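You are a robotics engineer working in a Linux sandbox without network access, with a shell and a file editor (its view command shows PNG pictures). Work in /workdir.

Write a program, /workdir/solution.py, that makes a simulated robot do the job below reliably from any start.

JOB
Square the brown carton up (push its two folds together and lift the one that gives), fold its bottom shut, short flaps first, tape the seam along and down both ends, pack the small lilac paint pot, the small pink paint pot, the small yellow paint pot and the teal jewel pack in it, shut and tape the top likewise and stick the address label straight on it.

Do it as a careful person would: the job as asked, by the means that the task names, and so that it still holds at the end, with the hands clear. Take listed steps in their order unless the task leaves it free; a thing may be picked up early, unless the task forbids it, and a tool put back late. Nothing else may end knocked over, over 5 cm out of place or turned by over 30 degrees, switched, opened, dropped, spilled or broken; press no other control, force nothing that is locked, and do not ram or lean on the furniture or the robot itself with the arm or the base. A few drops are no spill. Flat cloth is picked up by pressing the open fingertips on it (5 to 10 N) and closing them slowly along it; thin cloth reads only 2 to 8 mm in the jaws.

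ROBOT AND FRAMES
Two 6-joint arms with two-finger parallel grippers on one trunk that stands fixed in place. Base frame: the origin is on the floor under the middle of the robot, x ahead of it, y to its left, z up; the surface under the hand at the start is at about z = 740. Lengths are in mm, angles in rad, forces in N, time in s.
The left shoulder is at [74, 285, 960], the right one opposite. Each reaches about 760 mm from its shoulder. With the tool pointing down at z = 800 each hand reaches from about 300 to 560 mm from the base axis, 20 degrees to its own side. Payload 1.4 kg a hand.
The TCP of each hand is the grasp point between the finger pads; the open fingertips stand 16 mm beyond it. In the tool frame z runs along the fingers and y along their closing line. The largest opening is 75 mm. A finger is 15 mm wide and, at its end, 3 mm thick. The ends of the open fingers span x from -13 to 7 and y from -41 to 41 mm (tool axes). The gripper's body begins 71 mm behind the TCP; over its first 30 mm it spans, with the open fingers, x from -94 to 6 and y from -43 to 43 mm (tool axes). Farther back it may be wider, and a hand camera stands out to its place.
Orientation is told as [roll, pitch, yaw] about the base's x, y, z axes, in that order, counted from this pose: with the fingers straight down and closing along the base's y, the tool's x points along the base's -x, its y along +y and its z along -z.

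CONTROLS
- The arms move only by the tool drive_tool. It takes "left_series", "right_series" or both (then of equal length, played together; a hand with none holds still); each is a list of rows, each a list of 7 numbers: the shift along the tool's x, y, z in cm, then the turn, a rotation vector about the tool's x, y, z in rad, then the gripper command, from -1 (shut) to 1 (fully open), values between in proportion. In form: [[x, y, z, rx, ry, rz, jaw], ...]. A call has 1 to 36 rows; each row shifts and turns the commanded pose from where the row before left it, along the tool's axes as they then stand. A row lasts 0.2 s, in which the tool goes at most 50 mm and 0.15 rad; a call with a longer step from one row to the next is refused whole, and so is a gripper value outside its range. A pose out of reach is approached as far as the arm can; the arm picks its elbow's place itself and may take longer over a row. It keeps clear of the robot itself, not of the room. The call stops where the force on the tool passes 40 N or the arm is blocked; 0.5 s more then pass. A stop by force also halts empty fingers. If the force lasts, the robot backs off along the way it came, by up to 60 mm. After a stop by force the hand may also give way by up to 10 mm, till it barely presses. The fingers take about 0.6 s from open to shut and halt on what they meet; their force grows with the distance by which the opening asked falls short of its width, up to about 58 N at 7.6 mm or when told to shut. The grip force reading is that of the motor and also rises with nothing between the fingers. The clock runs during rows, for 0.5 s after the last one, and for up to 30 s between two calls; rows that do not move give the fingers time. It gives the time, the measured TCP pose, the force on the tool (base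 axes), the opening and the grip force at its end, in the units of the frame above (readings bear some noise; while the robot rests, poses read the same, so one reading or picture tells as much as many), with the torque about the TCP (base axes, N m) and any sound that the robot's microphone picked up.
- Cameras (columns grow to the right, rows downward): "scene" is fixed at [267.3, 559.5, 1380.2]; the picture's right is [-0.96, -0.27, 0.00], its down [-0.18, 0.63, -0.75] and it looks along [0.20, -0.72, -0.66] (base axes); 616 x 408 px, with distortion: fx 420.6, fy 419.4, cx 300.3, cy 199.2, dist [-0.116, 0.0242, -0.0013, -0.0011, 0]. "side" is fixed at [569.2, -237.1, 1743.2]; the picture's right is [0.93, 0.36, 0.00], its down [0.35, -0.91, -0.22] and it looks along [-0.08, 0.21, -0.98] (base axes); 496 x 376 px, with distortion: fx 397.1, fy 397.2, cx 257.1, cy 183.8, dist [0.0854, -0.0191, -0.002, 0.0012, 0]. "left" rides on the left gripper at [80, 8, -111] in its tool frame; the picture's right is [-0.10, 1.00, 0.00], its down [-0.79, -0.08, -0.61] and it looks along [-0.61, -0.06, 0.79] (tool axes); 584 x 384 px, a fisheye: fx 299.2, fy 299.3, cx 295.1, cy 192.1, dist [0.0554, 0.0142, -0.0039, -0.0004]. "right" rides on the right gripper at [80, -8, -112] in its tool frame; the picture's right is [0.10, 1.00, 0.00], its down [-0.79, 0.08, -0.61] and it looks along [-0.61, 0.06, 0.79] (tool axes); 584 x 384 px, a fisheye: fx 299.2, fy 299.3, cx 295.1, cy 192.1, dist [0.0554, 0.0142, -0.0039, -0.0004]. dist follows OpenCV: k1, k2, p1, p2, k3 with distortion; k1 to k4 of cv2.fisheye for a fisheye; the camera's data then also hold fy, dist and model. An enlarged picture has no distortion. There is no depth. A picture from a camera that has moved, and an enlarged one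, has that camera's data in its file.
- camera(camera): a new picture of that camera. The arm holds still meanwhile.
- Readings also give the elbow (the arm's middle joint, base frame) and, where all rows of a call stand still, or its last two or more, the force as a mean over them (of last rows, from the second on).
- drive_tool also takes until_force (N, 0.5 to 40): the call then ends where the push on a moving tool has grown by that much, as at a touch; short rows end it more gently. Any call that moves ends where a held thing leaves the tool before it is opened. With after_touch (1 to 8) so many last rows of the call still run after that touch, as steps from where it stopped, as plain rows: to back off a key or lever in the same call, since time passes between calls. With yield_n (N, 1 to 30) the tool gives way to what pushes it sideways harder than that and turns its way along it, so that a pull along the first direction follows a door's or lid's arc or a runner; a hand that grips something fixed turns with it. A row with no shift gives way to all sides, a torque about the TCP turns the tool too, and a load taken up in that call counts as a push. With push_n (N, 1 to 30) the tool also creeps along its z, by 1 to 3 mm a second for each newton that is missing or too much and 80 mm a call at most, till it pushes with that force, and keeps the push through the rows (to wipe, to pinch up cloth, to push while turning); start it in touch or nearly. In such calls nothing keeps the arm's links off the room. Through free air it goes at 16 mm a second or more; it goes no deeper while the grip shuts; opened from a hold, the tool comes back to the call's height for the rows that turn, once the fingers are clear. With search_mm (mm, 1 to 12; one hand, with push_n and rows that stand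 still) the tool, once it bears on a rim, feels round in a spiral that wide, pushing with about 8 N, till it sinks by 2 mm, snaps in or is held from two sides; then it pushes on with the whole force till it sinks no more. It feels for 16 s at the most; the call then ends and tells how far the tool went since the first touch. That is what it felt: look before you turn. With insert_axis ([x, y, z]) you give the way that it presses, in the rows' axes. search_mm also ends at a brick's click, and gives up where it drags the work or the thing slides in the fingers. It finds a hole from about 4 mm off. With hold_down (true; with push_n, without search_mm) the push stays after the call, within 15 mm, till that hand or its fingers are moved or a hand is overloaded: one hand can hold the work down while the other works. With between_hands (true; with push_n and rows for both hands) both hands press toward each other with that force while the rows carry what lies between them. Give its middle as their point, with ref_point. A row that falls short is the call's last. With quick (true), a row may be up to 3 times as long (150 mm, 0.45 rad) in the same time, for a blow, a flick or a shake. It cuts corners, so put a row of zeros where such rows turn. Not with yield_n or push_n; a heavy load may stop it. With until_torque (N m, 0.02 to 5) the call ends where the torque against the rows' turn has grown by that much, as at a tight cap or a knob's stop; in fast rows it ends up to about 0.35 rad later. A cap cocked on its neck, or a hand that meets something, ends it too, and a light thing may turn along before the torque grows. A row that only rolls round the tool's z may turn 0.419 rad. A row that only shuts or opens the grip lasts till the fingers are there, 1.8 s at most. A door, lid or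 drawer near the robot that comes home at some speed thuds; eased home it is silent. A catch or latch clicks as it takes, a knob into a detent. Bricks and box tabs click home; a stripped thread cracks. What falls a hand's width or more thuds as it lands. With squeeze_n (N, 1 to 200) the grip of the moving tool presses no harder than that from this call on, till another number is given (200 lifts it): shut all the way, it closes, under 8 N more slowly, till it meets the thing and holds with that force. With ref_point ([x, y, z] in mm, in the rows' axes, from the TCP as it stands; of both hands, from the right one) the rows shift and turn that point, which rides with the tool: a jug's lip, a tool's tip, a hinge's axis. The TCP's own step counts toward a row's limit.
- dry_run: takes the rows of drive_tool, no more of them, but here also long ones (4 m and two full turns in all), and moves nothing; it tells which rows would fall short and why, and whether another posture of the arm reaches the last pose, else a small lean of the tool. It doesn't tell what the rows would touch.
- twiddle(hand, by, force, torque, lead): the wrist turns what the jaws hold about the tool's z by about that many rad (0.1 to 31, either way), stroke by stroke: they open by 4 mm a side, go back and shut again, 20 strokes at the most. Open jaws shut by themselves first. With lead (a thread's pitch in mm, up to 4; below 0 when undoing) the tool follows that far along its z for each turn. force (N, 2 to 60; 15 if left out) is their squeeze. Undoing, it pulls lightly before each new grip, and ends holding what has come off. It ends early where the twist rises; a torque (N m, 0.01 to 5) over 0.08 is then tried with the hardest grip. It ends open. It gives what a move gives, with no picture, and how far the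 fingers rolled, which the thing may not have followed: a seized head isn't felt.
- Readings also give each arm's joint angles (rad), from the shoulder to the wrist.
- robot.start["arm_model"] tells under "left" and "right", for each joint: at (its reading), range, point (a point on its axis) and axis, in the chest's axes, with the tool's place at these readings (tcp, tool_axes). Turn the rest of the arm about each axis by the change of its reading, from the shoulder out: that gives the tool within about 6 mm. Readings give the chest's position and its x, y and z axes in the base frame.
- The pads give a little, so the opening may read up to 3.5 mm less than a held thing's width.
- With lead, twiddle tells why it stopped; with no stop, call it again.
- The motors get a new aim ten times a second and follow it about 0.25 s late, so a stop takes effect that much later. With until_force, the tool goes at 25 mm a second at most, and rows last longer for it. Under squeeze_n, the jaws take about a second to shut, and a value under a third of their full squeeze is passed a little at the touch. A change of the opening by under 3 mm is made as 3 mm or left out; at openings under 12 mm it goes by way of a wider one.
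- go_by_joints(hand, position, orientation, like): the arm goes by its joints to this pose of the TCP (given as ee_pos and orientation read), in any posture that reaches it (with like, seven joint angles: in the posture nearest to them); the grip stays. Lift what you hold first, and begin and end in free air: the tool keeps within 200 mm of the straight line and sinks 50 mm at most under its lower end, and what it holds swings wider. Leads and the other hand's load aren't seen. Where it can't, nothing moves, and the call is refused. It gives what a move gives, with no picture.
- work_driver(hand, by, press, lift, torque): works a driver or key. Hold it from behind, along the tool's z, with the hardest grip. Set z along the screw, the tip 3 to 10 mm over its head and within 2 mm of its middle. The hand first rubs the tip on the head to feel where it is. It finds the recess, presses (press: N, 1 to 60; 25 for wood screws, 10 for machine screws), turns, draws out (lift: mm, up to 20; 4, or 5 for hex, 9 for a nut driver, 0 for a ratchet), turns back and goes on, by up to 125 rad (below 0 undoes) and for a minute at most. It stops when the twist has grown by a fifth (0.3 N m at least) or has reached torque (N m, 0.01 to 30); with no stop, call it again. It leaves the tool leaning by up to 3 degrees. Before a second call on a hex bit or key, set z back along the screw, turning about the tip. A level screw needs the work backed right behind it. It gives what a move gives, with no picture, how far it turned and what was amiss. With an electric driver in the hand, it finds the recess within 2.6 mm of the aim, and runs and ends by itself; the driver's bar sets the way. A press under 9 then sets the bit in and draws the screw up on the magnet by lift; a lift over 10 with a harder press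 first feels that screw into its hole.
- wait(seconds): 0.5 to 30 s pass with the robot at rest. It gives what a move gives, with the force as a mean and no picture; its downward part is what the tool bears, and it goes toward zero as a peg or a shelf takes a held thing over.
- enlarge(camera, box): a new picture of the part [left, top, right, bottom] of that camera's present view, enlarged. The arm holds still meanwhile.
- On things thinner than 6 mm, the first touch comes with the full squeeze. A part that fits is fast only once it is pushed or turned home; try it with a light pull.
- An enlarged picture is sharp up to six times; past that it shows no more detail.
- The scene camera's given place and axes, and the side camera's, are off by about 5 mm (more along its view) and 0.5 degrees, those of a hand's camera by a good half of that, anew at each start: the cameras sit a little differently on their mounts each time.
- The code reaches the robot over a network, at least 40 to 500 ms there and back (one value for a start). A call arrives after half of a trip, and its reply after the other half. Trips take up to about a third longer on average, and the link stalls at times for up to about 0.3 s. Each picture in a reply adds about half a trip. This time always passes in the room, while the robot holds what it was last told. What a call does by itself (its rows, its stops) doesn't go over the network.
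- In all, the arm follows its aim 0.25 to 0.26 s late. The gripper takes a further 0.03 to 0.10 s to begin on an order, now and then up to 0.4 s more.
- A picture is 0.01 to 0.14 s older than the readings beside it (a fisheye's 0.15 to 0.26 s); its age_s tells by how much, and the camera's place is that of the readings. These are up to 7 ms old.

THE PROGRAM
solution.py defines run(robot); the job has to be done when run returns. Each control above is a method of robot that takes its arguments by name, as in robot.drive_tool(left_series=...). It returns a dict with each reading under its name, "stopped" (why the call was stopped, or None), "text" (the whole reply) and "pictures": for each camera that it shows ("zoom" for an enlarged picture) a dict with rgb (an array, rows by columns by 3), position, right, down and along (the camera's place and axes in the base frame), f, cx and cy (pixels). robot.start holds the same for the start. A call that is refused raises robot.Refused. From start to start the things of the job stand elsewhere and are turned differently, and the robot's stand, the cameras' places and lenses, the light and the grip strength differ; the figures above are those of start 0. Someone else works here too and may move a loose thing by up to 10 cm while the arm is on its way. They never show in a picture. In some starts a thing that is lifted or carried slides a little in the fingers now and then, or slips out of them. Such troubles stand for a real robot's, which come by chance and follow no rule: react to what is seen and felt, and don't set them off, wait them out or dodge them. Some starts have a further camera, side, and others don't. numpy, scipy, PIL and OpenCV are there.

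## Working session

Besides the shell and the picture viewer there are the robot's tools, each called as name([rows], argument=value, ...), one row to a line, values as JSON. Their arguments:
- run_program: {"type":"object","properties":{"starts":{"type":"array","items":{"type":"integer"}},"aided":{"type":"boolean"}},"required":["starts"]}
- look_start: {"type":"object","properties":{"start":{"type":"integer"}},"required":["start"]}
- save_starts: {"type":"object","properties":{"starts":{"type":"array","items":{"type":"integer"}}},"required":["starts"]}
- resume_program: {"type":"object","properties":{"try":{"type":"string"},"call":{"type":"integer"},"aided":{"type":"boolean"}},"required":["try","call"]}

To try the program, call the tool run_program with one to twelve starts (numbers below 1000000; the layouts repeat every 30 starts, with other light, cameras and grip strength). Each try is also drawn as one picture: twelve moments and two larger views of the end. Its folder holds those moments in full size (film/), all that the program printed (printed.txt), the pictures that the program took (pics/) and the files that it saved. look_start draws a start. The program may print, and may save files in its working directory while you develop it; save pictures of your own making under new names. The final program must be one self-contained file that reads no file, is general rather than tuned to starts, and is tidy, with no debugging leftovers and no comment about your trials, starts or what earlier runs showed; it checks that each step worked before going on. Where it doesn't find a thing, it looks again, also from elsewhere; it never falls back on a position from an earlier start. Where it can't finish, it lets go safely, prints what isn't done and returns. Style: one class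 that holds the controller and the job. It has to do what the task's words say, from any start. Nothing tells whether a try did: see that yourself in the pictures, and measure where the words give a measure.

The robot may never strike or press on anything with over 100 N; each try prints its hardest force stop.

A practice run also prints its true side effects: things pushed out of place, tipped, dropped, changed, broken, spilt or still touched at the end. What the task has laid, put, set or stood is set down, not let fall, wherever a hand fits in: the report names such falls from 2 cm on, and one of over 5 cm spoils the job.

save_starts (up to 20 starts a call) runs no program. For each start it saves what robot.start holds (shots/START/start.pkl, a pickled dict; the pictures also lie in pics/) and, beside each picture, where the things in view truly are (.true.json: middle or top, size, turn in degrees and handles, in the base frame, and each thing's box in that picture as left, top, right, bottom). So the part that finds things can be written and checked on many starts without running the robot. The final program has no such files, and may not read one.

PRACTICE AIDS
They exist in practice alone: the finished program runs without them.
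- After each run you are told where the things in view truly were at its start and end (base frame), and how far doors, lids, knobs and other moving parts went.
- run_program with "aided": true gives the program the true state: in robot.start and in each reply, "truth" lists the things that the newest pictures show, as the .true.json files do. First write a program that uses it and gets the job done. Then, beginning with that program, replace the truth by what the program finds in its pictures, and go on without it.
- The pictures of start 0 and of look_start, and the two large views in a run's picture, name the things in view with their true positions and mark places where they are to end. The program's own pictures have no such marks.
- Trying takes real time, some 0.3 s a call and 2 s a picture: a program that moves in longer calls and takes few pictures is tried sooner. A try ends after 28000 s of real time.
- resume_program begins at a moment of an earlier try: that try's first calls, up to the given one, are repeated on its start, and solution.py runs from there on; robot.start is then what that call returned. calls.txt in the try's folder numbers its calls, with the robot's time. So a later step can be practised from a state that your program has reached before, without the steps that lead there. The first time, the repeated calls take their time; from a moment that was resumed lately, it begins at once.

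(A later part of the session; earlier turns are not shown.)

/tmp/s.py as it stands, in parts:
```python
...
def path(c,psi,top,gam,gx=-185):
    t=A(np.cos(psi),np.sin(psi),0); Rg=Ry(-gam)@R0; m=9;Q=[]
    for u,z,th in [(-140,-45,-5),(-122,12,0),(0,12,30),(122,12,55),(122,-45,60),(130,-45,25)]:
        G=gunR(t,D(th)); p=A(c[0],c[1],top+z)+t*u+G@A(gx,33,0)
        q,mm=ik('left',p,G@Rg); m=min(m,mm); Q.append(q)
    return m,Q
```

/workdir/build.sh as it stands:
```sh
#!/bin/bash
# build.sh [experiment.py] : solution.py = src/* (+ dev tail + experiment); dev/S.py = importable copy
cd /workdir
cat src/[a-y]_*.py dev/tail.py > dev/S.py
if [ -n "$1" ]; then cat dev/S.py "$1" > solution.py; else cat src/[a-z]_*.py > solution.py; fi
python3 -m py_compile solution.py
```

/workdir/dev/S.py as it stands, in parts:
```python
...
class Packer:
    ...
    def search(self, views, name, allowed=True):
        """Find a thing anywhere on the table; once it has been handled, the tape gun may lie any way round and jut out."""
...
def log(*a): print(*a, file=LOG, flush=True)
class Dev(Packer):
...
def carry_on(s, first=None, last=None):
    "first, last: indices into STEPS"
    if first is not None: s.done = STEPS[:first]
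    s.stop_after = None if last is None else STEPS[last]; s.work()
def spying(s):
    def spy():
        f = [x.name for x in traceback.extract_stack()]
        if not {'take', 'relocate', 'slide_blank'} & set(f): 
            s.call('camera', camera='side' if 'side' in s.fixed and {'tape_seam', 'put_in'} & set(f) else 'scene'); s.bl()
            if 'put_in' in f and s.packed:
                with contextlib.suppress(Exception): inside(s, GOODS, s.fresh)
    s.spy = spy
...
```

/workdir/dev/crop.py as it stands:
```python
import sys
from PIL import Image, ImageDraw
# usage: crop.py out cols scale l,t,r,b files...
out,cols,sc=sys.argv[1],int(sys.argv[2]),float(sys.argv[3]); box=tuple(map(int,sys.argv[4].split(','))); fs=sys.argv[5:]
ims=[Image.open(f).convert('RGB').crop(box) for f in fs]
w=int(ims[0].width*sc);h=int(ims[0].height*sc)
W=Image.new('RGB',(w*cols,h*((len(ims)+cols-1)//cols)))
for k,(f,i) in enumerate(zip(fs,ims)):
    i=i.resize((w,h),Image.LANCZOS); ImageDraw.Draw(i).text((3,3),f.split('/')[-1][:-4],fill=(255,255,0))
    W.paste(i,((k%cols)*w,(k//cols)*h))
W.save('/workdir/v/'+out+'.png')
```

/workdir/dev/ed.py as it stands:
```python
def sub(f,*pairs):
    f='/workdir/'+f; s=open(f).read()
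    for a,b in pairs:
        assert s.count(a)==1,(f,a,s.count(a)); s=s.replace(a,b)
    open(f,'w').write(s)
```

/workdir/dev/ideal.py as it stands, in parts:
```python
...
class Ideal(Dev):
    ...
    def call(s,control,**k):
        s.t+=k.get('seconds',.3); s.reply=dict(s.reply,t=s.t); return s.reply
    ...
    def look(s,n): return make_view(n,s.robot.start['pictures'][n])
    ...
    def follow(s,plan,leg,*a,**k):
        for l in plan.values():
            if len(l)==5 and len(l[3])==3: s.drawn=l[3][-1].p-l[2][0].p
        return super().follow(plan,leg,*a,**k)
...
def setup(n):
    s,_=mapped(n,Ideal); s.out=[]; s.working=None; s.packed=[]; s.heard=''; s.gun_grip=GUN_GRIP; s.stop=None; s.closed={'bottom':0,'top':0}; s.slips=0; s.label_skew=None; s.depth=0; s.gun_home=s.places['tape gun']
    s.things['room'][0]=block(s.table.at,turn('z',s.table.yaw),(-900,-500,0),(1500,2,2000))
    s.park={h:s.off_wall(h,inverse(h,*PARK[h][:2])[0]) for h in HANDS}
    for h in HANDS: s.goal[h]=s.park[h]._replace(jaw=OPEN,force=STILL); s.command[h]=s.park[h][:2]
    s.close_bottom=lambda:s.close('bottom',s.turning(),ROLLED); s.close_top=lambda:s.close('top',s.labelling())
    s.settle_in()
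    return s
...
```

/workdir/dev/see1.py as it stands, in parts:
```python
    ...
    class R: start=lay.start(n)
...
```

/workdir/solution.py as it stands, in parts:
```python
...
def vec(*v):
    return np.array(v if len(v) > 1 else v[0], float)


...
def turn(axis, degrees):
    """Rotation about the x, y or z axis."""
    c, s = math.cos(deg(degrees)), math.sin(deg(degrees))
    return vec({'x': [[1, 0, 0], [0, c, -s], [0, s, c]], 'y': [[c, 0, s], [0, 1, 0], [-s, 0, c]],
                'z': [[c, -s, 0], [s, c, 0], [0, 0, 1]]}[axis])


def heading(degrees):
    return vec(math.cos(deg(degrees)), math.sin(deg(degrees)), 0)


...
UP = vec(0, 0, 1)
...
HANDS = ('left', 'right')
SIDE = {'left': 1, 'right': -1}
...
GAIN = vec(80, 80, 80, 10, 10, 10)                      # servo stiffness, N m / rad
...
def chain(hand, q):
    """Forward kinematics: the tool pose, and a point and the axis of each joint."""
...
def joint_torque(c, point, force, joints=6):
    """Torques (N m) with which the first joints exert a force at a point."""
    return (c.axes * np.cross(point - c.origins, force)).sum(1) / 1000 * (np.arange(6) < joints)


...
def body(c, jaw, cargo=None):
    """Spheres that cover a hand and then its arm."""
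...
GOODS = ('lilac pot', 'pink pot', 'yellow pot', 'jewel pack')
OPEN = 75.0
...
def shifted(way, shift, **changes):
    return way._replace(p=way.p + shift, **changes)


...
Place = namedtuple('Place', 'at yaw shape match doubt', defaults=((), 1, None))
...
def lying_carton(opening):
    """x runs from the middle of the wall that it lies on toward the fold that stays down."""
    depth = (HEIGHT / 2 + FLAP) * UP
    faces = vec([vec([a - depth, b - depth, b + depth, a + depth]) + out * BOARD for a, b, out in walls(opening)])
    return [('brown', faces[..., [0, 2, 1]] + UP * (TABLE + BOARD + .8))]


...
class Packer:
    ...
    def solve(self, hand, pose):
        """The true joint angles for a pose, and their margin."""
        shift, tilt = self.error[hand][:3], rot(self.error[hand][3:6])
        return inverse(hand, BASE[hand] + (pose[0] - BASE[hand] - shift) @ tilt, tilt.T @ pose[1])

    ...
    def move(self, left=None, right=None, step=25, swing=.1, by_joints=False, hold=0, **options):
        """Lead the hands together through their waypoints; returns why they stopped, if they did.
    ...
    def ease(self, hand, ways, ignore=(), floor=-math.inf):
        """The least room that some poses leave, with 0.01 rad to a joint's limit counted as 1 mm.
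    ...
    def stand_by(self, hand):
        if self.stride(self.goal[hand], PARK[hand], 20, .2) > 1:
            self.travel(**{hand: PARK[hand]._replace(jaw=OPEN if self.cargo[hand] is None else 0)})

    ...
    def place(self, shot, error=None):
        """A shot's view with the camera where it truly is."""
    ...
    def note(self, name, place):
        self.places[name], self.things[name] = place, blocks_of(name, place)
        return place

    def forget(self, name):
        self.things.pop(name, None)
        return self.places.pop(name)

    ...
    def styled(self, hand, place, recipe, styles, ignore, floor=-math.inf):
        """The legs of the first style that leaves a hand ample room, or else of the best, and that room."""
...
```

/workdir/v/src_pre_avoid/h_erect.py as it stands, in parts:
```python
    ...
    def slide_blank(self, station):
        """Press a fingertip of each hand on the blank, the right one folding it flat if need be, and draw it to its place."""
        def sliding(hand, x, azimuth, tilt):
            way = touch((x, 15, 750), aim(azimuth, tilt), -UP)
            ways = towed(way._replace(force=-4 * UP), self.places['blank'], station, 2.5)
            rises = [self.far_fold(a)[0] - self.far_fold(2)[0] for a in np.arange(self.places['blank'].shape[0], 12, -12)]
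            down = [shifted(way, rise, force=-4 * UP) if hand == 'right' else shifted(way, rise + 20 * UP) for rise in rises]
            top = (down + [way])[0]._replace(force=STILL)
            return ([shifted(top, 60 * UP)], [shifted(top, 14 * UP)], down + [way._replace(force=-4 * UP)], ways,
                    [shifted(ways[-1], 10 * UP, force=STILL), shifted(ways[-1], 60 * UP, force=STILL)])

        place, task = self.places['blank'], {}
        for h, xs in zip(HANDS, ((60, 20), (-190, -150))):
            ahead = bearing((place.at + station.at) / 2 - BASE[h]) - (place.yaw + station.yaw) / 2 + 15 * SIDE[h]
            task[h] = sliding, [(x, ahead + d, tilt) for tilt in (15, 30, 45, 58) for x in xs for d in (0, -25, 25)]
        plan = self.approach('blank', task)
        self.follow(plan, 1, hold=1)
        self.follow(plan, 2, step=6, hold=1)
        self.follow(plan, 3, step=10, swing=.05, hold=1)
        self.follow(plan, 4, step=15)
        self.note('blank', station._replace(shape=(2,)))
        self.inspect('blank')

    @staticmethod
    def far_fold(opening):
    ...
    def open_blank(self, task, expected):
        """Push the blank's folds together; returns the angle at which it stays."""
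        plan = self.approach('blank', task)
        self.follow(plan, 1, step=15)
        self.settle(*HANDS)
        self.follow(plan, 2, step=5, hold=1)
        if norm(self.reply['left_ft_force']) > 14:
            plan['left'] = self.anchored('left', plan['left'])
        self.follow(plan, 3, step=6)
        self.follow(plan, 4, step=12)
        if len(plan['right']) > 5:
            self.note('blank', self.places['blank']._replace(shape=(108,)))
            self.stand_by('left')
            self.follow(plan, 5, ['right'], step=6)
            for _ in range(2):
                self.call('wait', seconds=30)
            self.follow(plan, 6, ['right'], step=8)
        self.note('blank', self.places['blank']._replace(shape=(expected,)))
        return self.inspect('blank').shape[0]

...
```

```bash
cd /workdir; for s in 75 135; do echo == $s; grep -E "note:|!!|station|> (open_blank|slide_blank|tip_up|relocate|draw_in)|saw (blank|carton|upended)" runs/125_start$s/log.txt | sed 's/  */ /g' | cut -c1-125 | head -75; done
```

```text
== 75
#30 saw blank (281 414 138°) [2.] m0.88 err [-1.9 -1.6] 1.1°
#30 t46 > choose_station blank (435 259 118°) 70
 station (410 259 110°) via (281 414 110°)
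#30 t46 > relocate yellow pot 0
#54 t102 > relocate lilac pot 0
#79 t132 > relocate jewel pack 0
#104 t167 > slide_blank (281 414 110°)
#110 saw blank (283 415 138°) [1.] m0.88 err [ 0.3 -0.7] 1.0°
#120 saw blank (284 413 138°) [0.] m0.88 err [ 0.2 -3.6] 0.8°
#120 t190 > choose_station blank (435 259 118°) 100
 station (410 259 110°) via (284 413 110°)
#120 t190 > slide_blank (284 413 110°)
#126 saw blank (283 415 138°) [1.] m0.90 err [-0.8 -1.8] 1.0°
#136 saw blank (282 415 138°) [1.] m0.88 err [-1.7 -2. ] 0.8°
#136 t216 > choose_station blank (435 259 118°) 130
 station (410 259 110°) via (282 415 110°)
#136 t216 > slide_blank (282 415 110°)
#142 saw blank (284 415 138°) [1.] m0.90 err [ 0.4 -2.4] 0.8°
#152 saw blank (284 416 137°) [1.] m0.88 err [-1.2 -2.4] 0.2°
#152 t244 > choose_station blank (435 259 118°) 160
 station (410 259 110°) via (284 416 110°)
#152 t244 > slide_blank (284 416 110°)
#158 saw blank (285 416 137°) [1.] m0.91 err [ 0.3 -2.1] 0.3°
#168 saw blank (284 416 137°) [1.] m0.88 err [-1.6 -2.3] 0.1°
#168 t274 > choose_station blank (435 259 118°) 200
 station (410 259 110°) via (284 416 110°)
#168 t274 > slide_blank (284 416 110°)
#174 saw blank (285 416 137°) [1.] m0.92 err [-0.6 -1.9] 0.2°
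#184 saw blank (285 417 137°) [1.] m0.88 err [-2.3 -1.9] 0.7°
#184 t303 > choose_station blank (435 259 118°) 250
 station (410 259 110°) via (285 417 110°)
#184 t303 > slide_blank (285 417 110°)
#190 saw blank (286 417 137°) [1.] m0.90 err [-0.9 -1.7] 0.8°
#200 saw blank (286 417 136°) [2.] m0.90 err [-2.2 -2.8] 0.4°
#200 t331 > choose_station blank (435 259 118°) 300
 station (410 259 110°) via (286 417 110°)
#200 t331 > slide_blank (286 417 110°)
#206 saw blank (287 417 136°) [2.] m0.89 err [-0.8 -2.7] 0.1°
#216 saw blank (286 418 136°) [1.] m0.91 err [-1.7 -1.7] 1.0°
#216 t358 > choose_station blank (435 259 118°) 300
 station (410 259 110°) via (286 418 110°)
#216 t358 > slide_blank (286 418 110°)
#222 saw blank (288 419 136°) [1.] m0.89 err [-0.5 -1.4] 1.2°
#232 saw blank (287 420 135°) [1.] m0.90 err [-3. -1.4] 0.4°
#232 t385 > relocate pink pot
#258 t424 > open_blank 25
!! TROUBLE square the carton up Trouble('the right hand cannot get at the blank') [('erect', 1869), ('open_blank', 1790), ('a
#260 t428 > choose_station blank (435 259 118°) 70
 station (410 259 110°) via (287 420 110°)
#260 t428 > slide_blank (287 420 110°)
#266 saw blank (289 419 135°) [1.] m0.87 err [-1.3 -2.2] 0.3°
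#276 saw blank (289 421 135°) [1.] m0.87 err [-0.6 -1.3] -0.3°
#276 t453 > choose_station blank (435 259 118°) 100
 station (410 259 110°) via (289 421 110°)
#276 t453 > slide_blank (289 421 110°)
#282 saw blank (291 419 135°) [1.] m0.91 err [ 0.8 -3. ] 0.1°
#292 saw blank (293 423 133°) [1.] m0.88 err [-1.5 -0.5] 0.1°
#292 t480 > choose_station blank (435 259 118°) 130
 station (410 259 110°) via (293 423 110°)
#292 t480 > slide_blank (293 423 110°)
#298 saw blank (294 423 133°) [1.] m0.89 err [ 0.4 -1.2] 0.1°
#308 saw blank (301 429 128°) [0.] m0.86 err [-0.3 -1.2] 0.1°
#308 t507 > choose_station blank (435 259 118°) 160
 station (410 259 110°) via (301 429 110°)
#308 t507 > slide_blank (301 429 110°)
#314 saw blank (300 427 129°) [1.] m0.91 err [-0.8 -2.6] 0.5°
#324 saw blank (327 438 104°) [1.] m0.82 err [-0.5 -3.7] 1.1°
#324 t533 > choose_station blank (435 259 118°) 200
 station (410 259 110°) 
#324 t533 > relocate jewel pack 0
#349 t566 > slide_blank (410 259 110°)
#355 saw blank (327 438 104°) [2.] m0.82 err [-0. -4.] -0.1°
#365 saw blank (421 260 110°) [1.] m0.82 err [-0.2 -4.3] 1.2°
#365 t589 > choose_station blank (435 259 118°) 250
 station (421 260 110°) stay
== 135
#30 saw blank (279 415 138°) [1.] m0.91 err [-4. -1.4] 1.0°
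#30 t47 > choose_station blank (435 257 118°) 70
 station (385 282 102°) via (324 415 102°)
#30 t47 > relocate yellow pot 0
#55 t104 > relocate lilac pot 0
#80 t135 > slide_blank (324 415 102°)
#86 saw blank (281 415 138°) [2.] m0.94 err [-1.7 -0.6] 1.0°
#96 saw blank (351 420 106°) [0.] m0.87 err [-3.5 -3.6] 0.8°
#96 t158 > choose_station blank (435 257 118°) 100
 station (410 257 102°) 
#96 t158 > slide_blank (410 257 102°)
#102 saw blank (351 421 105°) [1.] m0.95 err [-2.7 -2.6] 0.1°
#112 saw blank (418 259 101°) [1.] m0.81 err [-4.1 -2.5] 0.6°
#112 t183 > choose_station blank (435 257 118°) 130
 station (418 259 101°) stay
#112 t183 > relocate jewel pack
#139 t221 > relocate pink pot
#164 t256 > open_blank 25
#170 saw blank (418 259 101°) [1.] m0.84 err [-3.5 -3. ] 0.7°
#187 saw blank (417 266 99°) [1.] m0.81 err [-2.8 -3.7] 0.1°
#187 t292 > choose_station blank (435 257 118°) 70
 station (417 266 99°) stay
#187 t292 > relocate jewel pack 0
#212 t325 > open_blank 25
#218 saw blank (416 266 99°) [2.] m0.85 err [-3.6 -3.8] 0.1°
#234 saw blank (416 271 98°) [25.] m0.83 err [-2.1 -3.9] 0.7°
#234 t360 > open_blank 85
#240 saw blank (416 271 97°) [25.] m0.89 err [-1.7 -3.8] 0.5°
#252 note: None heard: thud
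#264 saw blank (353 352 127°) [87.] m0.87 err [-2.6 -1.6] -0.1°
#264 t466 > choose_station blank (435 257 118°) 70
 station (410 257 110°) 
#264 t466 > slide_blank (410 257 110°)
#270 saw blank (354 352 126°) [86.] m0.83 err [-1.8 -2.3] -1.1°
#273 note: 'stopped in row 13 (right hand): the force on the tool passed its limit at 40 N (the readings are from after the s
#281 saw blank (400 308 116°) [17.] m0.80 err [-2.8 -4.1] 1.4°
#281 t501 > choose_station blank (435 257 118°) 100
 station (410 257 110°) 
#281 t501 > slide_blank (410 257 110°)
#287 saw blank (400 307 116°) [17.] m0.90 err [-3.1 -4.6] 1.2°
#297 saw blank (427 259 107°) [17.] m0.79 err [-3. -4.3] 0.6°
#297 t523 > choose_station blank (435 257 118°) 130
 station (410 257 110°) 
#297 t523 > slide_blank (410 257 110°)
#303 saw blank (426 258 106°) [17.] m0.81 err [-3.7 -4.5] 0.4°
#313 saw blank (420 261 109°) [16.] m0.80 err [-2.7 -4. ] 0.6°
#313 t544 > choose_station blank (435 257 118°) 160
 station (420 261 109°) stay
#313 t544 > open_blank 85
#319 saw blank (422 262 108°) [16.] m0.81 err [-1. -3.3] -0.3°
#331 note: None heard: thud
#343 saw blank (363 316 146°) [87.] m0.80 err [-1.7 -1.3] -0.2°
#343 t651 > choose_station blank (435 257 118°) 70
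 station (410 257 110°) 
#343 t651 > slide_blank (410 257 110°)
#349 saw blank (365 314 146°) [86.] m0.76 err [ 0.1 -3. ] -0.1°
#360 saw blank (443 273 110°) [17.] m0.78 err [-2.3 -4.2] 0.7°
#360 t686 > choose_station blank (435 257 118°) 100
 station (410 257 110°) 
#360 t686 > slide_blank (410 257 110°)
#366 saw blank (443 271 111°) [16.] m0.75 err [-1.6 -5.7] 1.6°
#376 saw blank (423 261 108°) [17.] m0.77 err [-3.1 -4.8] 0.7°
#376 t707 > choose_station blank (435 257 118°) 130
 station (410 257 110°) 
#376 t707 > slide_blank (410 257 110°)
#382 saw blank (423 261 108°) [16.] m0.83 err [-3. -4.9] 0.8°
#392 saw blank (417 262 109°) [17.] m0.77 err [-3.6 -5.1] 0.7°
#392 t728 > choose_station blank (435 257 118°) 160
 station (417 262 109°) stay
#392 t728 > open_blank 85
#398 saw blank (420 263 108°) [16.] m0.79 err [-0.9 -3.9] -0.1°
#410 note: None heard: thud
#422 saw blank (365 340 130°) [86.] m0.80 err [-0.7 -0.7] 0.4°
#422 t834 > choose_station blank (435 257 118°) 70
 station (410 257 110°) 
```

```bash
cd /workdir; awk '/^#234 t360/,/^#264 t466/' runs/125_start135/log.txt | sed 's/  */ /g' | cut -c1-170; cat dev/pk.py | head -20; ls runs/125_start135/pics | awk -F_ '$1>=238 && $1<=264' | grep png | tr '\n' ' '
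```

```text
#234 t360 > open_blank 85
#240 saw blank (416 271 97°) [25.] m0.89 err [-1.7 -3.8] 0.5°
#240 T: bw=154 lw=25 rw=25 ([374.0, 269.0, 818.0], -83.0) 0
#241 leg 1 l err [-5. 0. -2.] F [0. 0. 1.] w0 r err [-1. -3. -3.] F [2. 0. 2.] w49 
#242 T: bw=154 lw=25 rw=25 ([374.0, 269.0, 818.0], -83.0) 0
#245 leg 2 l err [4. 1. 1.] F [1. 7. 6.] w0 r err [-5. 1. -2.] F [-3. -8. 2.] w50 
#246 T: bw=156 lw=23 rw=23 ([373.0, 277.0, 818.0], -83.0) 0
#248 leg 3 l err [ 4. -1. 1.] F [-3. 0. 3.] w0 r err [-18. 11. -9.] F [-3. -8. 1.] w50 
#249 T: bw=62 lw=117 rw=117 ([369.0, 275.0, 821.0], -84.0) 1
#250 leg 4 l err [ 2. -1. 0.] F [ 3. 2. -1.] w0 r err [-24. -3. -37.] F [2. 6. 8.] w50 
#251 T: bw=45 lw=135 rw=135 ([366.0, 232.0, 818.0], -87.0) 0
#252 note: None heard: thud
#253 leg 5 r err [-17. -28. -53.] F [3. 3. 2.] w49 
#254 T: lb=3 bw=62 rw=117 ([326.0, 321.0, 818.0], -51.0) 0
#257 leg 6 r err [ 0. 0. -4.] F [4. 6. 1.] w49 
#258 T: bw=93 lw=86 rw=86 ([320.0, 327.0, 818.0], -53.0) 0
#258 t460 >> inspect blank
#264 saw blank (353 352 127°) [87.] m0.87 err [-2.6 -1.6] -0.1°
#264 T: bw=93 lw=86 rw=86 ([320.0, 327.0, 818.0], -53.0) 0
#264 t466 > choose_station blank (435 257 118°) 70
"""pk.py run cam t0 t1 cols scale l,t,r,b : that camera's pictures between two times"""
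import sys,os,subprocess
run,cam,t0,t1=sys.argv[1],sys.argv[2],float(sys.argv[3]),float(sys.argv[4]); calls=[l.split() for l in open(f'/workdir/runs/{run}/calls.txt') if l[0].isdigit()]
pics=sorted((f for f in os.listdir(f'/workdir/runs/{run}/pics') if f.endswith('png') and not f.startswith('000')),key=lambda f:int(f.split('_')[0]))
shots=[c for c in calls if c[3] in('camera','enlarge')][-len(pics):]
sel=[(c,f) for c,f in zip(shots,pics) if t0<=float(c[1])<=t1 and cam in f]
print([(c[0],c[1],f[:-4]) for c,f in sel])
subprocess.run(['python3','/workdir/dev/crop.py','a',*sys.argv[5:8],*[f'/workdir/runs/{run}/pics/'+f for c,f in sel]])
238_left.png 239_right.png 241_scene.png 244_scene.png 247_scene.png 249_scene.png 252_scene.png 253_side.png 254_left.png 255_right.png 258_scene.png 259_side.png 260_left.png 261_right.png 263_scene.png 
```

```bash
cd /workdir; python3 dev/pk.py 125_start135 scene 362 466 4 0.8 130,40,530,360
```

```text
[('237', '367.6', '258_scene'), ('242', '369.9', '263_scene'), ('246', '375.2', '267_scene'), ('249', '384.3', '270_scene'), ('251', '387.7', '272_scene'), ('254', '393.4', '275_scene'), ('258', '460.6', '281_scene'), ('261', '465.9', '284_scene')]
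```

View /workdir/v/a.png

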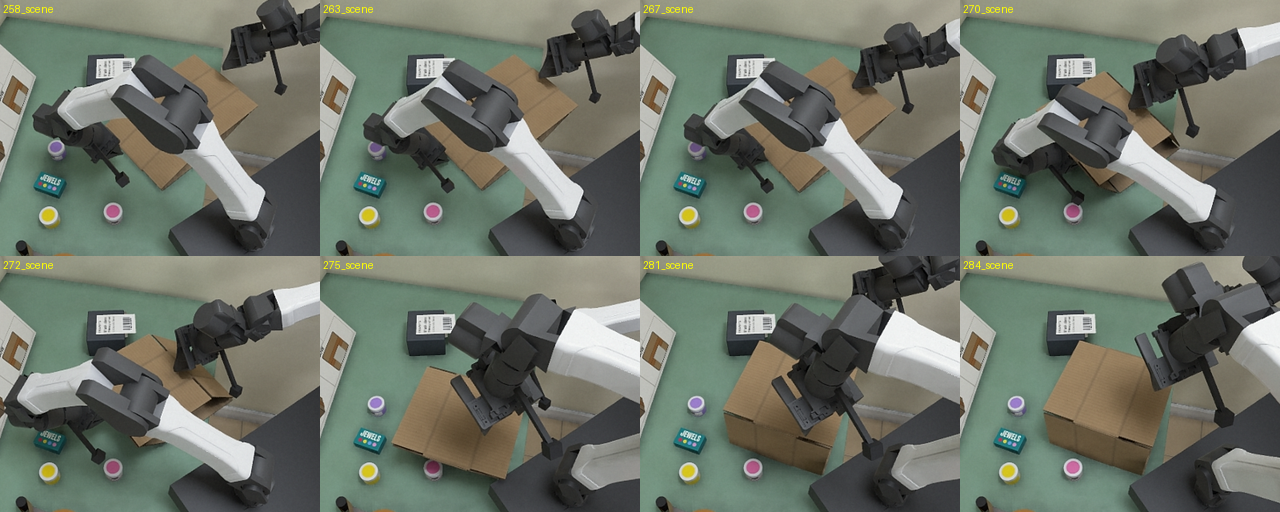

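```bash
cd /workdir; cat > dev/sq.py <<'E'
import sys,re,glob
for f in sorted(sum((glob.glob(f'/workdir/runs/{a}*/log.txt') for a in sys.argv[1:]),[])):
    L=open(f).read().split('\n'); k=0
    for i,l in enumerate(L):
        if 'open_blank 85' in l and k<3:
            k+=1; o=[]
            for j,m in enumerate(L[i+1:i+22]):
                if re.search(r'leg [345]',m):
                    e=re.search(r'r err \[([^\]]*)\]',m).group(1).replace('.','').split(); t=re.search(r'(?:lw|rw)=(\d+).*\(\[([\d.-]+), ([\d.-]+).*\], ([\d.-]+)\)',L[i+2+j])
                    o.append(','.join(e)+(' %s°(%.0f %.0f %.0f)'%(t.group(1),*map(float,t.groups()[1:])) if t else ''))
            print(f.split('/')[-2],' | '.join(o))
E
python3 dev/sq.py 112 103 125; awk '/^#104 t167/,/^#120 t190/' runs/125_start75/log.txt | grep leg | sed 's/  */ /g' | cut -c1-170; python3 dev/pk.py 125_start75 scene 167 195 3 0.7 0,0,616,408
```

```text
103_start64 -6,-2,0 110°(367 102 -68) | -9,9,-8 117°(368 102 -68) | -2,-12,-4 135°(370 88 -70)
103_start67 -5,6,-2 113°(346 64 -78) | -5,8,-7 116°(347 57 -77) | -7,-12,-5 135°(346 47 -79)
103_start71 -4,1,-2 111°(345 2 -103) | -5,4,-5 112°(345 1 -104) | -8,-5,-7 135°(341 -6 -104)
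103_start77 -9,3,-3 113°(355 -11 -99) | -6,6,-7 116°(356 -11 -100) | -9,-8,-5 135°(353 -17 -99)
103_start79 1,7,-2 113°(350 25 -105) | -0,9,-4 113°(349 24 -105) | -8,-6,-5 135°(342 11 -103)
103_start81 -6,-1,-0 110°(382 103 -86) | -6,7,-6 115°(383 102 -86) | -6,-13,-5 135°(384 84 -84)
103_start84 -8,11,-4 114°(393 6 -80) | -9,13,-8 116°(392 3 -79) | -7,-11,-6 135°(394 -13 -81)
103_start93 -4,10,-4 114°(455 -1 -101) | -2,12,-6 115°(454 -2 -101) | -12,-3,-6 135°(449 -12 -100)
112_start100 -9,5,-3 117°(410 27 -59) | -12,5,-9 118°(410 23 -59) | -7,-16,-5 135°(410 16 -64)
112_start102 -2,10,-4 113°(373 105 -85) | -3,10,-6 114°(372 103 -85) | -7,-12,-6 135°(370 83 -84)
112_start104 -9,10,-3 114°(369 106 -76) | -9,12,-6 116°(369 104 -76) | -5,-13,-4 135°(373 85 -76)
112_start108 -12,-0,-6 116°(391 -103 -71) | -14,-1,-14 121°(393 -115 -72) | -6,-12,-6 135°(392 -108 -72)
112_start110 -6,1,-1 110°(369 51 -89) | -6,7,-5 113°(370 50 -89) | -7,-8,-6 135°(367 39 -89)
112_start112 -5,8,-3 113°(360 -41 -78) | -6,9,-5 113°(360 -41 -78) | -10,-11,-6 135°(356 -55 -80)
112_start113 -3,4,-4 116°(393 20 -67) | -5,6,-14 121°(395 14 -67) | -6,-11,-6 135°(387 17 -73)
112_start99 -7,-1,-1 110°(374 -21 -93) | -4,4,-5 113°(375 -22 -94) | -7,-8,-6 135°(373 -31 -94)
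125_start135 -18,11,-9 117°(369 275 -84) | -24,-3,-37 135°(366 232 -87) | -17,-28,-53 117°(326 321 -51)
125_start135 -19,9,-11 118°(381 254 -71) | -24,-5,-37 135°(383 213 -74) | 1,-33,-44 121°(346 278 -33)
125_start135 -20,9,-13 121°(373 251 -73) | -26,-3,-37 135°(373 216 -76) | -13,-33,-51 123°(338 301 -50)
125_start45 -10,3,-14 124°(375 251 -82) | -20,-10,-36 135°(373 217 -82) | 3,-10,-8 135°(381 258 -84)
125_start45 -22,9,-11 118°(377 257 -75) | -26,-3,-37 135°(380 218 -77) | 0,-31,-44 122°(345 273 -31)
125_start45 -23,11,-12 119°(374 257 -75) | -27,-2,-37 135°(377 218 -77) | -7,-33,-48 119°(339 287 -36)
125_start75 -22,10,-10 117°(371 258 -71) | -27,-2,-38 135°(374 219 -75) | 4,-33,-42 121°(342 268 -30)
125_start75 -23,11,-12 118°(370 255 -72) | -27,-2,-38 135°(374 214 -75) | 3,-31,-42 121°(347 277 -35)
125_start75 -21,9,-10 117°(375 259 -73) | -25,-2,-37 135°(379 217 -75) | 1,-35,-41 128°(357 267 -38)
#111 leg 1 l err [-6. -5. -2.] F [0. 1. 2.] w0 r err [-5. -1. -5.] F [-4. -6. 1.] w0 
#112 leg 2 l err [-7. -5. 3.] F [-2. -2. 16.] w0 r err [-4. 2. -0.] F [-3. -4. 6.] w0 
#113 leg 3 l err [-10. -14. 3.] F [-3. -8. 14.] w0 r err [-15. 8. 1.] F [1. 4. 4.] w0 
#114 leg 4 l err [ 6. -1. 1.] F [-1. -0. -2.] w0 r err [-7. 1. -8.] F [-1. -2. -1.] w0 
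[('107', '175.3', '124_scene'), ('117', '189.9', '135_scene')]
```

View /workdir/v/a.png

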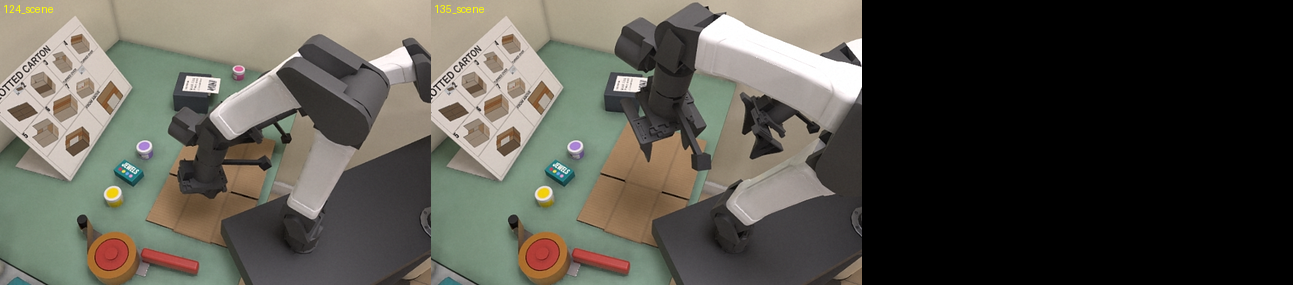

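```bash
cd /workdir; grep -n "thud\|open_blank\|note:" runs/125_start45/log.txt | cut -c1-110 | head -12; grep -n "def flat_carton\|def lying\|def blank" -A14 src/b_see.py | head -40; grep -n "def blocks_of" -A32 src/*.py | cut -d- -f3- | head -50; sed -n '250,256p' runs/125_start135/calls.txt | cut -c1-200
```

```text
85:#168 t290 > open_blank 25
99:#191 t330 > open_blank 85
194:#338 t633 > open_blank 85
205:#356 note: None heard: thud
220:#378 note: 'stopped in row 15 (right hand): the force on the tool passed its limit at 40 N (the readings a
264:#433 t866 > open_blank 85
275:#451 note: None heard: thud
321:#512 t1072 > open_blank 85
332:#530 note: None heard: thud
378:#591 t1291 > open_blank 85
389:#609 note: None heard: thud
435:#670 t1504 > open_blank 85
194:def lying_carton(opening):
195-    """x runs from the middle of the wall that it lies on toward the fold that stays down."""
196-    depth = (HEIGHT / 2 + FLAP) * UP
197-    faces = vec([vec([a - depth, b - depth, b + depth, a + depth]) + out * BOARD for a, b, out in walls(opening)])
198-    return [('brown', faces[..., [0, 2, 1]] + UP * (TABLE + BOARD + .8))]
199-
200-
201-def standing_carton(rim, opening, *flaps):
202-    """The flaps at the upper end, in the order: right, far, left, near, as seen along x."""
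203-    faces = []
204-    for k, ((a, b, out), angle) in enumerate(zip(walls(opening), flaps)):
205-        hinge, slot = UP * (rim - 4 * (k % 2)), unit(b - a) * 2
206-        tip = hinge + FLAP * (UP * math.cos(deg(angle)) - out * math.sin(deg(angle)))
207-        faces += [vec([a + UP * TABLE, b + UP * TABLE, b + hinge, a + hinge]) + out * BOARD,
208-                  vec([a + slot + hinge, b - slot + hinge, b - slot + tip, a + slot + tip]) + out * BOARD * .7]
--
212:def lying_blocks(opening):
213-    shift, rise = WIDTH * heading(180 - opening)[:2]
214-    return [((min(shift, 0) - 114, -127, TABLE), (max(shift, 0) + 114, 127, TABLE + 9 + rise))]
215-
216-
217-def standing_blocks(rim, opening, *flaps):
218-    shear, long, short = abs(heading(opening)[0]) * WIDTH / 2, heading(min(flaps[::2])), heading(min(flaps[1::2]))
219-    x, y = 114 + shear + FLAP * max(0, -short[1]), 79 + FLAP * max(0, -long[1])
220-    return [((-x, -y, TABLE), (x, y, rim + 2 + FLAP * max(0, long[0], short[0])))]
221-
222-
223-# For each kind of thing: its pattern, the yaws to try, its model, how far its yaw and shape may be off from one
224-# look to the next, the blocks (low, high) that it fills, and the least share of its outline that has to match.
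225-Kind = namedtuple('Kind', 'marks yaws model spread blocks least', defaults=[.5])
226-KINDS = {f'{colour} pot': Kind([(colour, 778, ring(10)), ('white', 778, ring(20))], [0],
src/b_see.py:255:def blocks_of(name, place):
    return [block(place.at, turn('z', place.yaw), *box) for box in KINDS[name].blocks(*place.shape)]


HANDLE, ROLLER = vec(-197, 33, 765), vec(0, 0, 769)      # in the frame of the lying gun
GUN_GRIP = HANDLE - 5 * UP, aim(180, -1)                 # the left hand's pose on it, once it has sagged
GUN_TILTS = 5, 15, 25, -5, 35, -15
FLOOR = TABLE + 2 * BOARD + .5


def held_gun(pitch, rise):
    return [(colour, (faces - HANDLE) @ turn('y', pitch).T + HANDLE + rise * UP) for colour, faces in KINDS['tape gun'].model()]


def cargo_of(name, place, pose):
    """Points all round a thing, in the axes of the tool that holds it."""
    points = shell(blocks_of(name, place))
    return np.c_[(points[:, :3] - pose[0]) @ pose[1], points[:, 3]]


def gun_cargo(p, R):
    return cargo_of('tape gun', Place(STILL, 0), (p, R))


def hold_of(name, place, pose):
    """The middle of a thing's foot and points all round it, in the axes of the tool that holds it."""
    return (place.at + TABLE * UP - pose[0]) @ pose[1], cargo_of(name, place, pose)


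def bottom_is_up(views, place):
    """Whether the standing carton shows the orange tape along its upper face."""
    for view in views:
        blues = []
250 387.6 s drive_tool
251 387.7 s camera
252 390.4 s drive_tool
253 393.2 s drive_tool
254 393.4 s camera
255 424.1 s wait
256 454.7 s wait
```

```bash
cd /workdir; ./build.sh; cp v/final_121.py solution.py; cd v; export OMP_NUM_THREADS=1; cat > q15.py <<'E'
import sys; sys.path.insert(0,'../dev')
from ideal import *
for lay_,at,yaw in ((15,(416,271),97),(15,(420,263),108),(24,(425,6),103),(4,(400,110),110)):
    s=setup(lay_)
    for g in GOODS: s.forget(g)
    p=s.note('blank',Place(vec(*at,0),yaw,(25,)))
    stops=[(-90+d,t) for t in (5,20,30) for d in (0,-20,20)]
    L,v=s.styled('left',p,s.squaring,stops,('blank','table',*HANDS)); Rr,v2=s.styled('right',p,s.squaring,[(-90,t) for t in (15,25,35,45,5)],('blank','table',*HANDS))
    s.goal['left'],s.goal['right']=L[4][-1],Rr[4][-1]; s.note('blank',p._replace(shape=(108,)))
    print(lay_,'left end',L[4][-1].p,L[4][-1].R[:,2],'right',Rr[4][-1].p,'tilt %.0f'%np.degrees(np.arccos(-Rr[4][-1].R[2,2])))
    c=chain('right',s.solve('right',Rr[4][-1])[0]); J=np.array([joint_torque(c,c.p+c.R@(10*UP),e) for e in np.eye(3)]); print(' compliance mm/N',(1000*J@np.diag(1/GAIN)@J.T).round(1).tolist())
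    route=s.route('left',s.park['left']._replace(jaw=OPEN)); qs=[s.solve('left',w)[0] for w in [s.goal['left']]+route]
    for op,sh in ((108,0),(116,0),(135,-43),(135,-15)):
        faces=lying_carton(op)[0][1]; pts=np.vstack([[f[0]+(f[1]-f[0])*a+(f[3]-f[0])*b for a in np.linspace(0,1,25) for b in np.linspace(0,1,25)] for f in faces])
        pts=p.at+(pts+vec(sh+8,0,0))@turn('z',yaw).T; o=[]
        for a,b in zip(qs,qs[1:]):
            for t in np.linspace(0,1,9):
                B=body(chain('left',a+(b-a)*t),75 if t else 0); o.append((spatial.distance.cdist(B[:,:3],pts).min(1)-B[:,3]).min())
        print('  ',op,sh,np.round(o).astype(int).tolist())
E
python3 q15.py
```

```text
15 left end [391.  453.1 818.5] [ 0.4 -0.6 -0.6] right [415.3 223.6 895.6] tilt 49
 compliance mm/N [[6.5, -1.9, 2.8], [-1.9, 6.4, 3.8], [2.8, 3.8, 9.4]]
   108 0 [30, 1, 1, 2, 2, 1, 1, 2, 9, 8, 27, 17, 27, 45, 63, 80, 97, 115]
   116 0 [16, 4, 4, 3, 3, 1, 3, 8, 16, 1, 8, 8, 30, 51, 70, 87, 104, 122]
   135 -43 [11, 3, 3, 2, 10, 18, 27, 20, 14, 14, 15, 36, 59, 80, 99, 116, 132, 149]
   135 -15 [1, 3, 3, 2, 10, 14, 8, 3, 1, 14, 12, 36, 59, 80, 99, 116, 132, 149]
15 left end [364.3 438.4 818.5] [ 0.3 -0.7 -0.6] right [428.4 216.4 895.6] tilt 49
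 compliance mm/N [[6.8, -1.9, 2.8], [-1.9, 6.0, 4.0], [2.8, 4.0, 9.7]]
   108 0 [29, 2, 1, 4, 2, 4, 4, 3, 9, 8, 28, 27, 38, 54, 72, 88, 103, 111]
   116 0 [19, 4, 3, 3, 5, 4, 3, 8, 17, 3, 12, 13, 32, 53, 72, 89, 105, 118]
   135 -43 [11, 2, 5, 4, 11, 19, 27, 21, 15, 15, 19, 38, 60, 81, 100, 118, 133, 147]
   135 -15 [2, 2, 5, 4, 10, 14, 8, 4, 2, 15, 12, 36, 59, 79, 98, 115, 130, 143]
24 left end [384.8 185.6 818.5] [ 0.3 -0.7 -0.6] right [436.6 -39.7 896.2] tilt 26
 compliance mm/N [[7.2, 0.2, 1.6], [0.2, 5.2, 2.0], [1.6, 2.0, 4.0]]
   108 0 [28, 16, 39, 66, 101, 138, 175, 208, 214]
   116 0 [18, 0, 18, 48, 85, 124, 161, 195, 202]
   135 -43 [10, 4, 25, 63, 102, 140, 178, 213, 215]
   135 -15 [1, 4, 14, 42, 79, 118, 156, 191, 195]
4 left end [338.2 283.3 818.5] [ 0.3 -0.7 -0.6] right [417.1  66.  896.2] tilt 26
 compliance mm/N [[7.2, 0.1, 1.3], [0.1, 5.6, 2.5], [1.3, 2.5, 4.8]]
   108 0 [30, 5, 12, 22, 41, 67, 96, 126, 136]
   116 0 [18, 1, 1, 2, 28, 57, 87, 117, 127]
   135 -43 [12, 2, 4, 24, 51, 81, 111, 142, 143]
   135 -15 [0, 2, 3, 23, 44, 69, 98, 127, 127]
```

```bash
cd /workdir; sed -n '112,194p' runs/125_start45/log.txt | grep -v "leg 1\|leg 4" | sed 's/  */ /g; s/\. / /g; s/\.\]/]/g' | cut -c1-135 | head -60
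```

```text
#214 leg 6 r err [ 1 1 -4] F [4 4 1] w50 
#215 T: ([382.0, 259.0, 818.0], -83.0) 0
#215 t436 >> inspect blank
#221 saw blank (426 264 96°) [92] m0.83 err [ 0.3 -0.5] -1.1°
#221 T: None 0
#221 t442 > tip_up
#227 saw blank (425 262 96°) [93] m0.80 err [-0.9 -2 ] -0.8°
#227 T: None 0
#229 T: None 0
#232 leg 2 l err [-1 1 -1] F [ 0 10 -0] w0 r err [ 2 -4 1] F [ -4 -11 4] w0 
#233 T: None 0
#238 leg 3 l err [-12 -21 9] F [-6 -2 1] w0 r err [-16 14 10] F [-8 -8 -2] w0 
#239 T: bw=129 lw=50 rw=50 ([428.0, 326.0, 877.0], -88.0) 27
#241 T: bw=105 lw=74 rw=74 None 0
#241 saw blank (425 262 96°) [93] m0.80 err [-24.9 -45 ] -1.8°
#241 T: bw=105 lw=74 rw=74 None 0
#247 saw blank (450 307 98°) [74] m0.82 err [ 0.2 -0.1] -0.4°
#247 T: bw=105 lw=74 rw=74 None 0
#247 t481 > choose_station blank (436 260 118°) 70
 station (411 260 110°) 
#247 t481 > relocate jewel pack 0
#247 t481 >> take jewel pack 0
#253 saw jewel pack (405 486 -160°) m0.89 err [2.2 0.9] 0.5°
#258 saw jewel pack (404 484 -161°) m0.79 err [ 0.9 -1.3] -0.1°
#262 leg 2 l err [-5 -2 1] F [4 2 6] w66 
#265 leg 3 l err [-4 -1 -5] F [-0 -0 -3] w44 
#265 t516 >> set_down
#265 t516 >>> convey jewel pack
#271 leg 2 l err [1 2 1] F [-0 0 3] w44 
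#273 leg 3 l err [-0 1 -0] F [-0 1 -2] w56 
#273 t529 > slide_blank (411 260 110°)
#279 saw blank (451 307 98°) [73] m0.83 err [1.4 0.1] 0.1°
#279 T: bw=105 lw=74 rw=74 None 0
#282 leg 2 l err [-12 -1 1] F [-3 0 11] w0 r err [-2 -1 2] F [-2 -0 7] w0 
#283 leg 3 l err [-9 9 2] F [3 5 5] w0 r err [11 -9 3] F [2 4 4] w0 
#284 t555 >> inspect blank
#290 saw blank (418 276 119°) [16] m0.82 err [-0.9 -4 ] 0.6°
#290 T: bw=162 lw=17 rw=17 ([380.0, 259.0, 818.0], -62.0) 0
#290 t561 > choose_station blank (436 260 118°) 100
 station (411 260 110°) 
#290 t561 > slide_blank (411 260 110°)
#296 saw blank (419 275 118°) [16] m0.80 err [-0.2 -4.8] 0.3°
#296 T: bw=162 lw=17 ([380.0, 259.0, 818.0], -62.0) 0
#298 leg 2 l err [-17 -0 1] F [-2 0 12] w0 r err [-7 -7 1] F [-3 -2 8] w0 
#299 leg 3 l err [-14 5 1] F [-3 4 13] w0 r err [-0 0 3] F [4 3 4] w0 
#300 t580 >> inspect blank
#306 saw blank (426 267 109°) [16] m0.76 err [-2.6 -4.3] 1.0°
#306 T: bw=163 lw=16 rw=16 ([386.0, 257.0, 818.0], -72.0) 0
#306 t586 > choose_station blank (436 260 118°) 130
 station (411 260 110°) 
#306 t586 > slide_blank (411 260 110°)
#312 saw blank (427 268 109°) [16] m0.78 err [-1.7 -3.3] 1.1°
#312 T: bw=163 lw=16 ([386.0, 257.0, 818.0], -72.0) 0
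#314 leg 2 l err [-14 2 1] F [-3 1 12] w0 r err [-14 -9 1] F [-2 -1 10] w0 
#315 leg 3 l err [-1 8 2] F [5 3 6] w0 r err [-2 -2 2] F [5 4 5] w0 
#316 t604 >> inspect blank
#322 saw blank (428 266 106°) [16] m0.74 err [-2.6 -4.3] 0.7°
#322 T: bw=163 lw=16 rw=16 ([388.0, 258.0, 818.0], -75.0) 0
#322 t610 > choose_station blank (436 260 118°) 160
 station (411 260 110°) 
```

```bash
cd /workdir; python3 - <<'E'
import re,glob
for f in sorted(sum((glob.glob(f'/workdir/runs/{a}*/log.txt') for a in ('102','103','112','125')),[])):
    L=open(f).read().split('\n'); o=[]
    for i,l in enumerate(L):
        m=re.search(r'slide_blank \((\S+) (\S+) (\S+)°',l)
        if m and len(o)<5:
            seg=L[i+1:i+30]; k=[x for x in seg if 'leg 2' in x]; sw=[x for x in seg if 'saw blank' in x]
            if not k or len(sw)<2: continue
            F=[float(a.split()[-1]) for a in re.findall(r'F \[([^\]]*)\]',k[0])]
            leg=[j for j,x in enumerate(seg) if 'leg 4' in x][0]; e=[x for x in seg[leg:] if 'saw blank' in x][0]
            g=re.search(r'\((\S+) (\S+) (\S+)°',e); d=[float(a)-float(b) for a,b in zip(g.groups(),m.groups())]
            o.append('%.0f/%.0f:%.0f,%.0f,%.0f°'%(*F,*d))
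    print(f.split('/')[-2][4:].replace('start',''),' '.join(o),end=' | ')
E
```

```text
64 8/9:25,-23,1° 8/8:22,-2,9° 11/9:11,4,0° | 67 6/10:15,4,-1° | 71 9/7:17,-14,-5° 8/11:6,4,1° | 77 9/12:8,9,3° 8/13:5,-2,-1° | 79 8/7:7,2,1° 9/11:9,-5,-2° | 81 8/8:19,1,4° | 84 10/8:9,-4,-1° | 93 7/8:17,-6,-6° | 100 7/11:7,7,1° | 102 10/9:17,1,1° 11/8:9,11,10° 11/8:5,4,23° 11/8:-47,54,22° 12/9:-45,54,21° | 104 9/9:19,4,4° | 108 6/9:7,4,2° | 110 8/9:8,7,1° | 112 7/11:3,0,0° | 113 8/8:8,1,-1° | 99 9/14:7,6,2° | 135 16/5:27,5,4° 10/10:8,2,-1° -0/1:-10,51,6° 9/10:17,2,-3° 8/13:10,4,-1° | 45 15/5:30,3,2° 10/8:10,7,-2° 11/7:7,16,9° 12/8:15,7,-1° 12/10:17,6,-4° | 75 16/6:3,-1,28° 14/6:-2,2,28° 16/5:2,1,27° 17/6:0,0,27° 16/6:1,1,27° | 
```

```bash
cd /workdir; python3 - <<'E'
import sys; sys.path.insert(0,'dev')
from ed import sub
sub('src/h_erect.py',
('''        self.follow(plan, 2, step=6, hold=1)
        self.follow(plan, 3, step=10, swing=.05, hold=1)
''','''        self.follow(plan, 2, step=6, hold=1)
        uneven = self.reply['left_ft_force'][2] - self.reply['right_ft_force'][2]
        relief = np.clip(uneven - np.clip(uneven, -5, 5), -6, 6) / 2
        for h in HANDS:
            plan[h][3] = [way._replace(force=way.force + SIDE[h] * relief * UP) for way in plan[h][3]]
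        self.follow(plan, 3, step=10, swing=.05, hold=1)
'''),
('''if need be, and draw it to its place."""
''','''if need be, and draw it to its place.

        Where one of them presses much harder than the other, it would pin the blank, so they are evened out.
        """
'''),
('''            self.note('blank', self.places['blank']._replace(shape=(108,)))
            self.stand_by('left')
''','''            place = self.note('blank', self.places['blank']._replace(shape=(112,)))
            aside = shifted(self.goal['left'], 60 * heading(place.yaw) + 60 * UP)
            if self.ease('left', [aside]) > 3:
                self.move(left=aside)
            self.stand_by('left')
'''))
E
cat > x/e3.py <<'E'
class Over(BaseException): pass
def run(robot):
    s = Dev(robot); spying(s); s.verbose = False; call, mark = s.call, [0, 0]
    def capped(control, **k):
        t, n = s.reply['t'], len(getattr(s, 'done', ()))
        if n != mark[0]: mark[:] = n, t
        if t > 2150 or t - mark[1] > 850: raise Over
        return Dev.call(s, control, **k)
    Dev.call, capped_base = Dev.call, None
    s.__class__ = type('Capped', (Dev,), {'call': lambda self, control, **k: capped(control, **k)})
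    try: carry_on(s)
    except Over: print('dev cap reached'); return
    for n in s.fixed: s.look(n)
E
./build.sh; cp v/final_121.py solution.py; cd v; export OMP_NUM_THREADS=1; sed -i "s/s.note('blank',p._replace(shape=(108,)))/s.note('blank',p._replace(shape=(112,))); a=shifted(s.goal['left'],60*heading(yaw)+60*UP); print('aside',s.ease('left',[a])); s.goal['left']=a/; s/for op,sh in ((108,0),(116,0),(135,-43),(135,-15))/for op,sh in ((116,0),(135,-15))/" q15.py; python3 q15.py | grep -v compl; python3 ../dev/ideal.py 15 4
```

```text
aside 15.035671543742302
15 left end [391.  453.1 818.5] [ 0.4 -0.6 -0.6] right [415.3 223.6 895.6] tilt 49
   116 0 [47, 33, 44, 49, 64, 80, 95, 109, 122]
   135 -15 [23, 34, 43, 66, 89, 109, 124, 137, 149]
aside 4.739041957318602
15 left end [364.3 438.4 818.5] [ 0.3 -0.7 -0.6] right [428.4 216.4 895.6] tilt 49
   116 0 [46, 33, 53, 58, 70, 84, 98, 110, 118]
   135 -15 [23, 39, 47, 66, 87, 105, 121, 134, 143]
aside 58.47671763496578
24 left end [384.8 185.6 818.5] [ 0.3 -0.7 -0.6] right [436.6 -39.7 896.2] tilt 26
   116 0 [46, 46, 70, 96, 122, 149, 176, 201, 202]
   135 -15 [23, 51, 71, 95, 120, 146, 172, 194, 195]
aside 60.00695759673681
4 left end [338.2 283.3 818.5] [ 0.3 -0.7 -0.6] right [417.1  66.  896.2] tilt 26
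   116 0 [47, 29, 42, 56, 72, 90, 108, 127, 127]
   135 -15 [19, 41, 54, 68, 84, 101, 119, 127, 127]
== 15: sim 1428 cpu 58: erect(387 280 101°)14 via(330 411 101°) cpu8; reloc yellow(490 129>380 640); reloc lilac(525 215>540 500); erect(412 280 101°)12; reloc jewel(616 121>400 500); reloc pink(725 104>280 520); horts(437 130 95°)0; horts(437 130 95°)0 stay; longs(437 155 34°)5; 0.8; longs(437 155 34°)5 stay; y_gun(437 155 34°)5 stay; h_gun(304 665 104°)14 via(326 710 104°) cpu8; reloc pink(280 520>480 420); reloc jewel(400 500>440 540); pack(440 200 -19°)14; pack(440 200 -2°)14; 0.2; 0.5; 0.2; 1.0; horts(487 105 90°)4; 0.4; 0.2; 0.8; horts(487 105 90°)4 stay; longs(412 180 28°)4 cpu4; 0.6; longs(412 180 28°)4 stay; label(437 180 -25°)5; label(437 180 -25°)5 stay
== 4: sim 1224 cpu 55: erect(400 120 110°)10 via(403 165 155°) cpu32; reloc pink(517 -125>540 -200); erect(400 95 110°)14; horts(425 45 90°)14; longs(425 45 28°)14; 0.8; h_gun(360 528 85°)14; pack(405 10 35°)14; pack(405 10 52°)14; 0.4; 0.9; reloc jewel(702 -155>540 -200); reloc lilac(753 -102>540 -200); horts(500 20 90°)14; longs(425 45 28°)14; 0.8
```

```bash
cd /workdir; python3 - <<'E'
import sys; sys.path.insert(0,'dev')
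from ed import sub
sub('src/h_erect.py',("if self.ease('left', [aside]) > 3:","if self.ease('left', [aside], ['blank']) > 0:"))
E
cat > x/e3.py <<'E'
class Over(BaseException): pass
MARK = [0, 0]
def capped(s, control, f=Dev.call, **k):
    t, n = s.reply['t'], len(getattr(s, 'done', ()))
    if n != MARK[0]: MARK[:] = n, t
    if t > 2050 or t - MARK[1] > 850: raise Over
    return f(s, control, **k)
Dev.call = capped
def run(robot):
    s = Dev(robot); spying(s); s.verbose = False
    try: carry_on(s)
    except Over: print('dev cap reached'); return
    for n in s.fixed: s.look(n)
E
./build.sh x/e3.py
```

```text
(no output)
```

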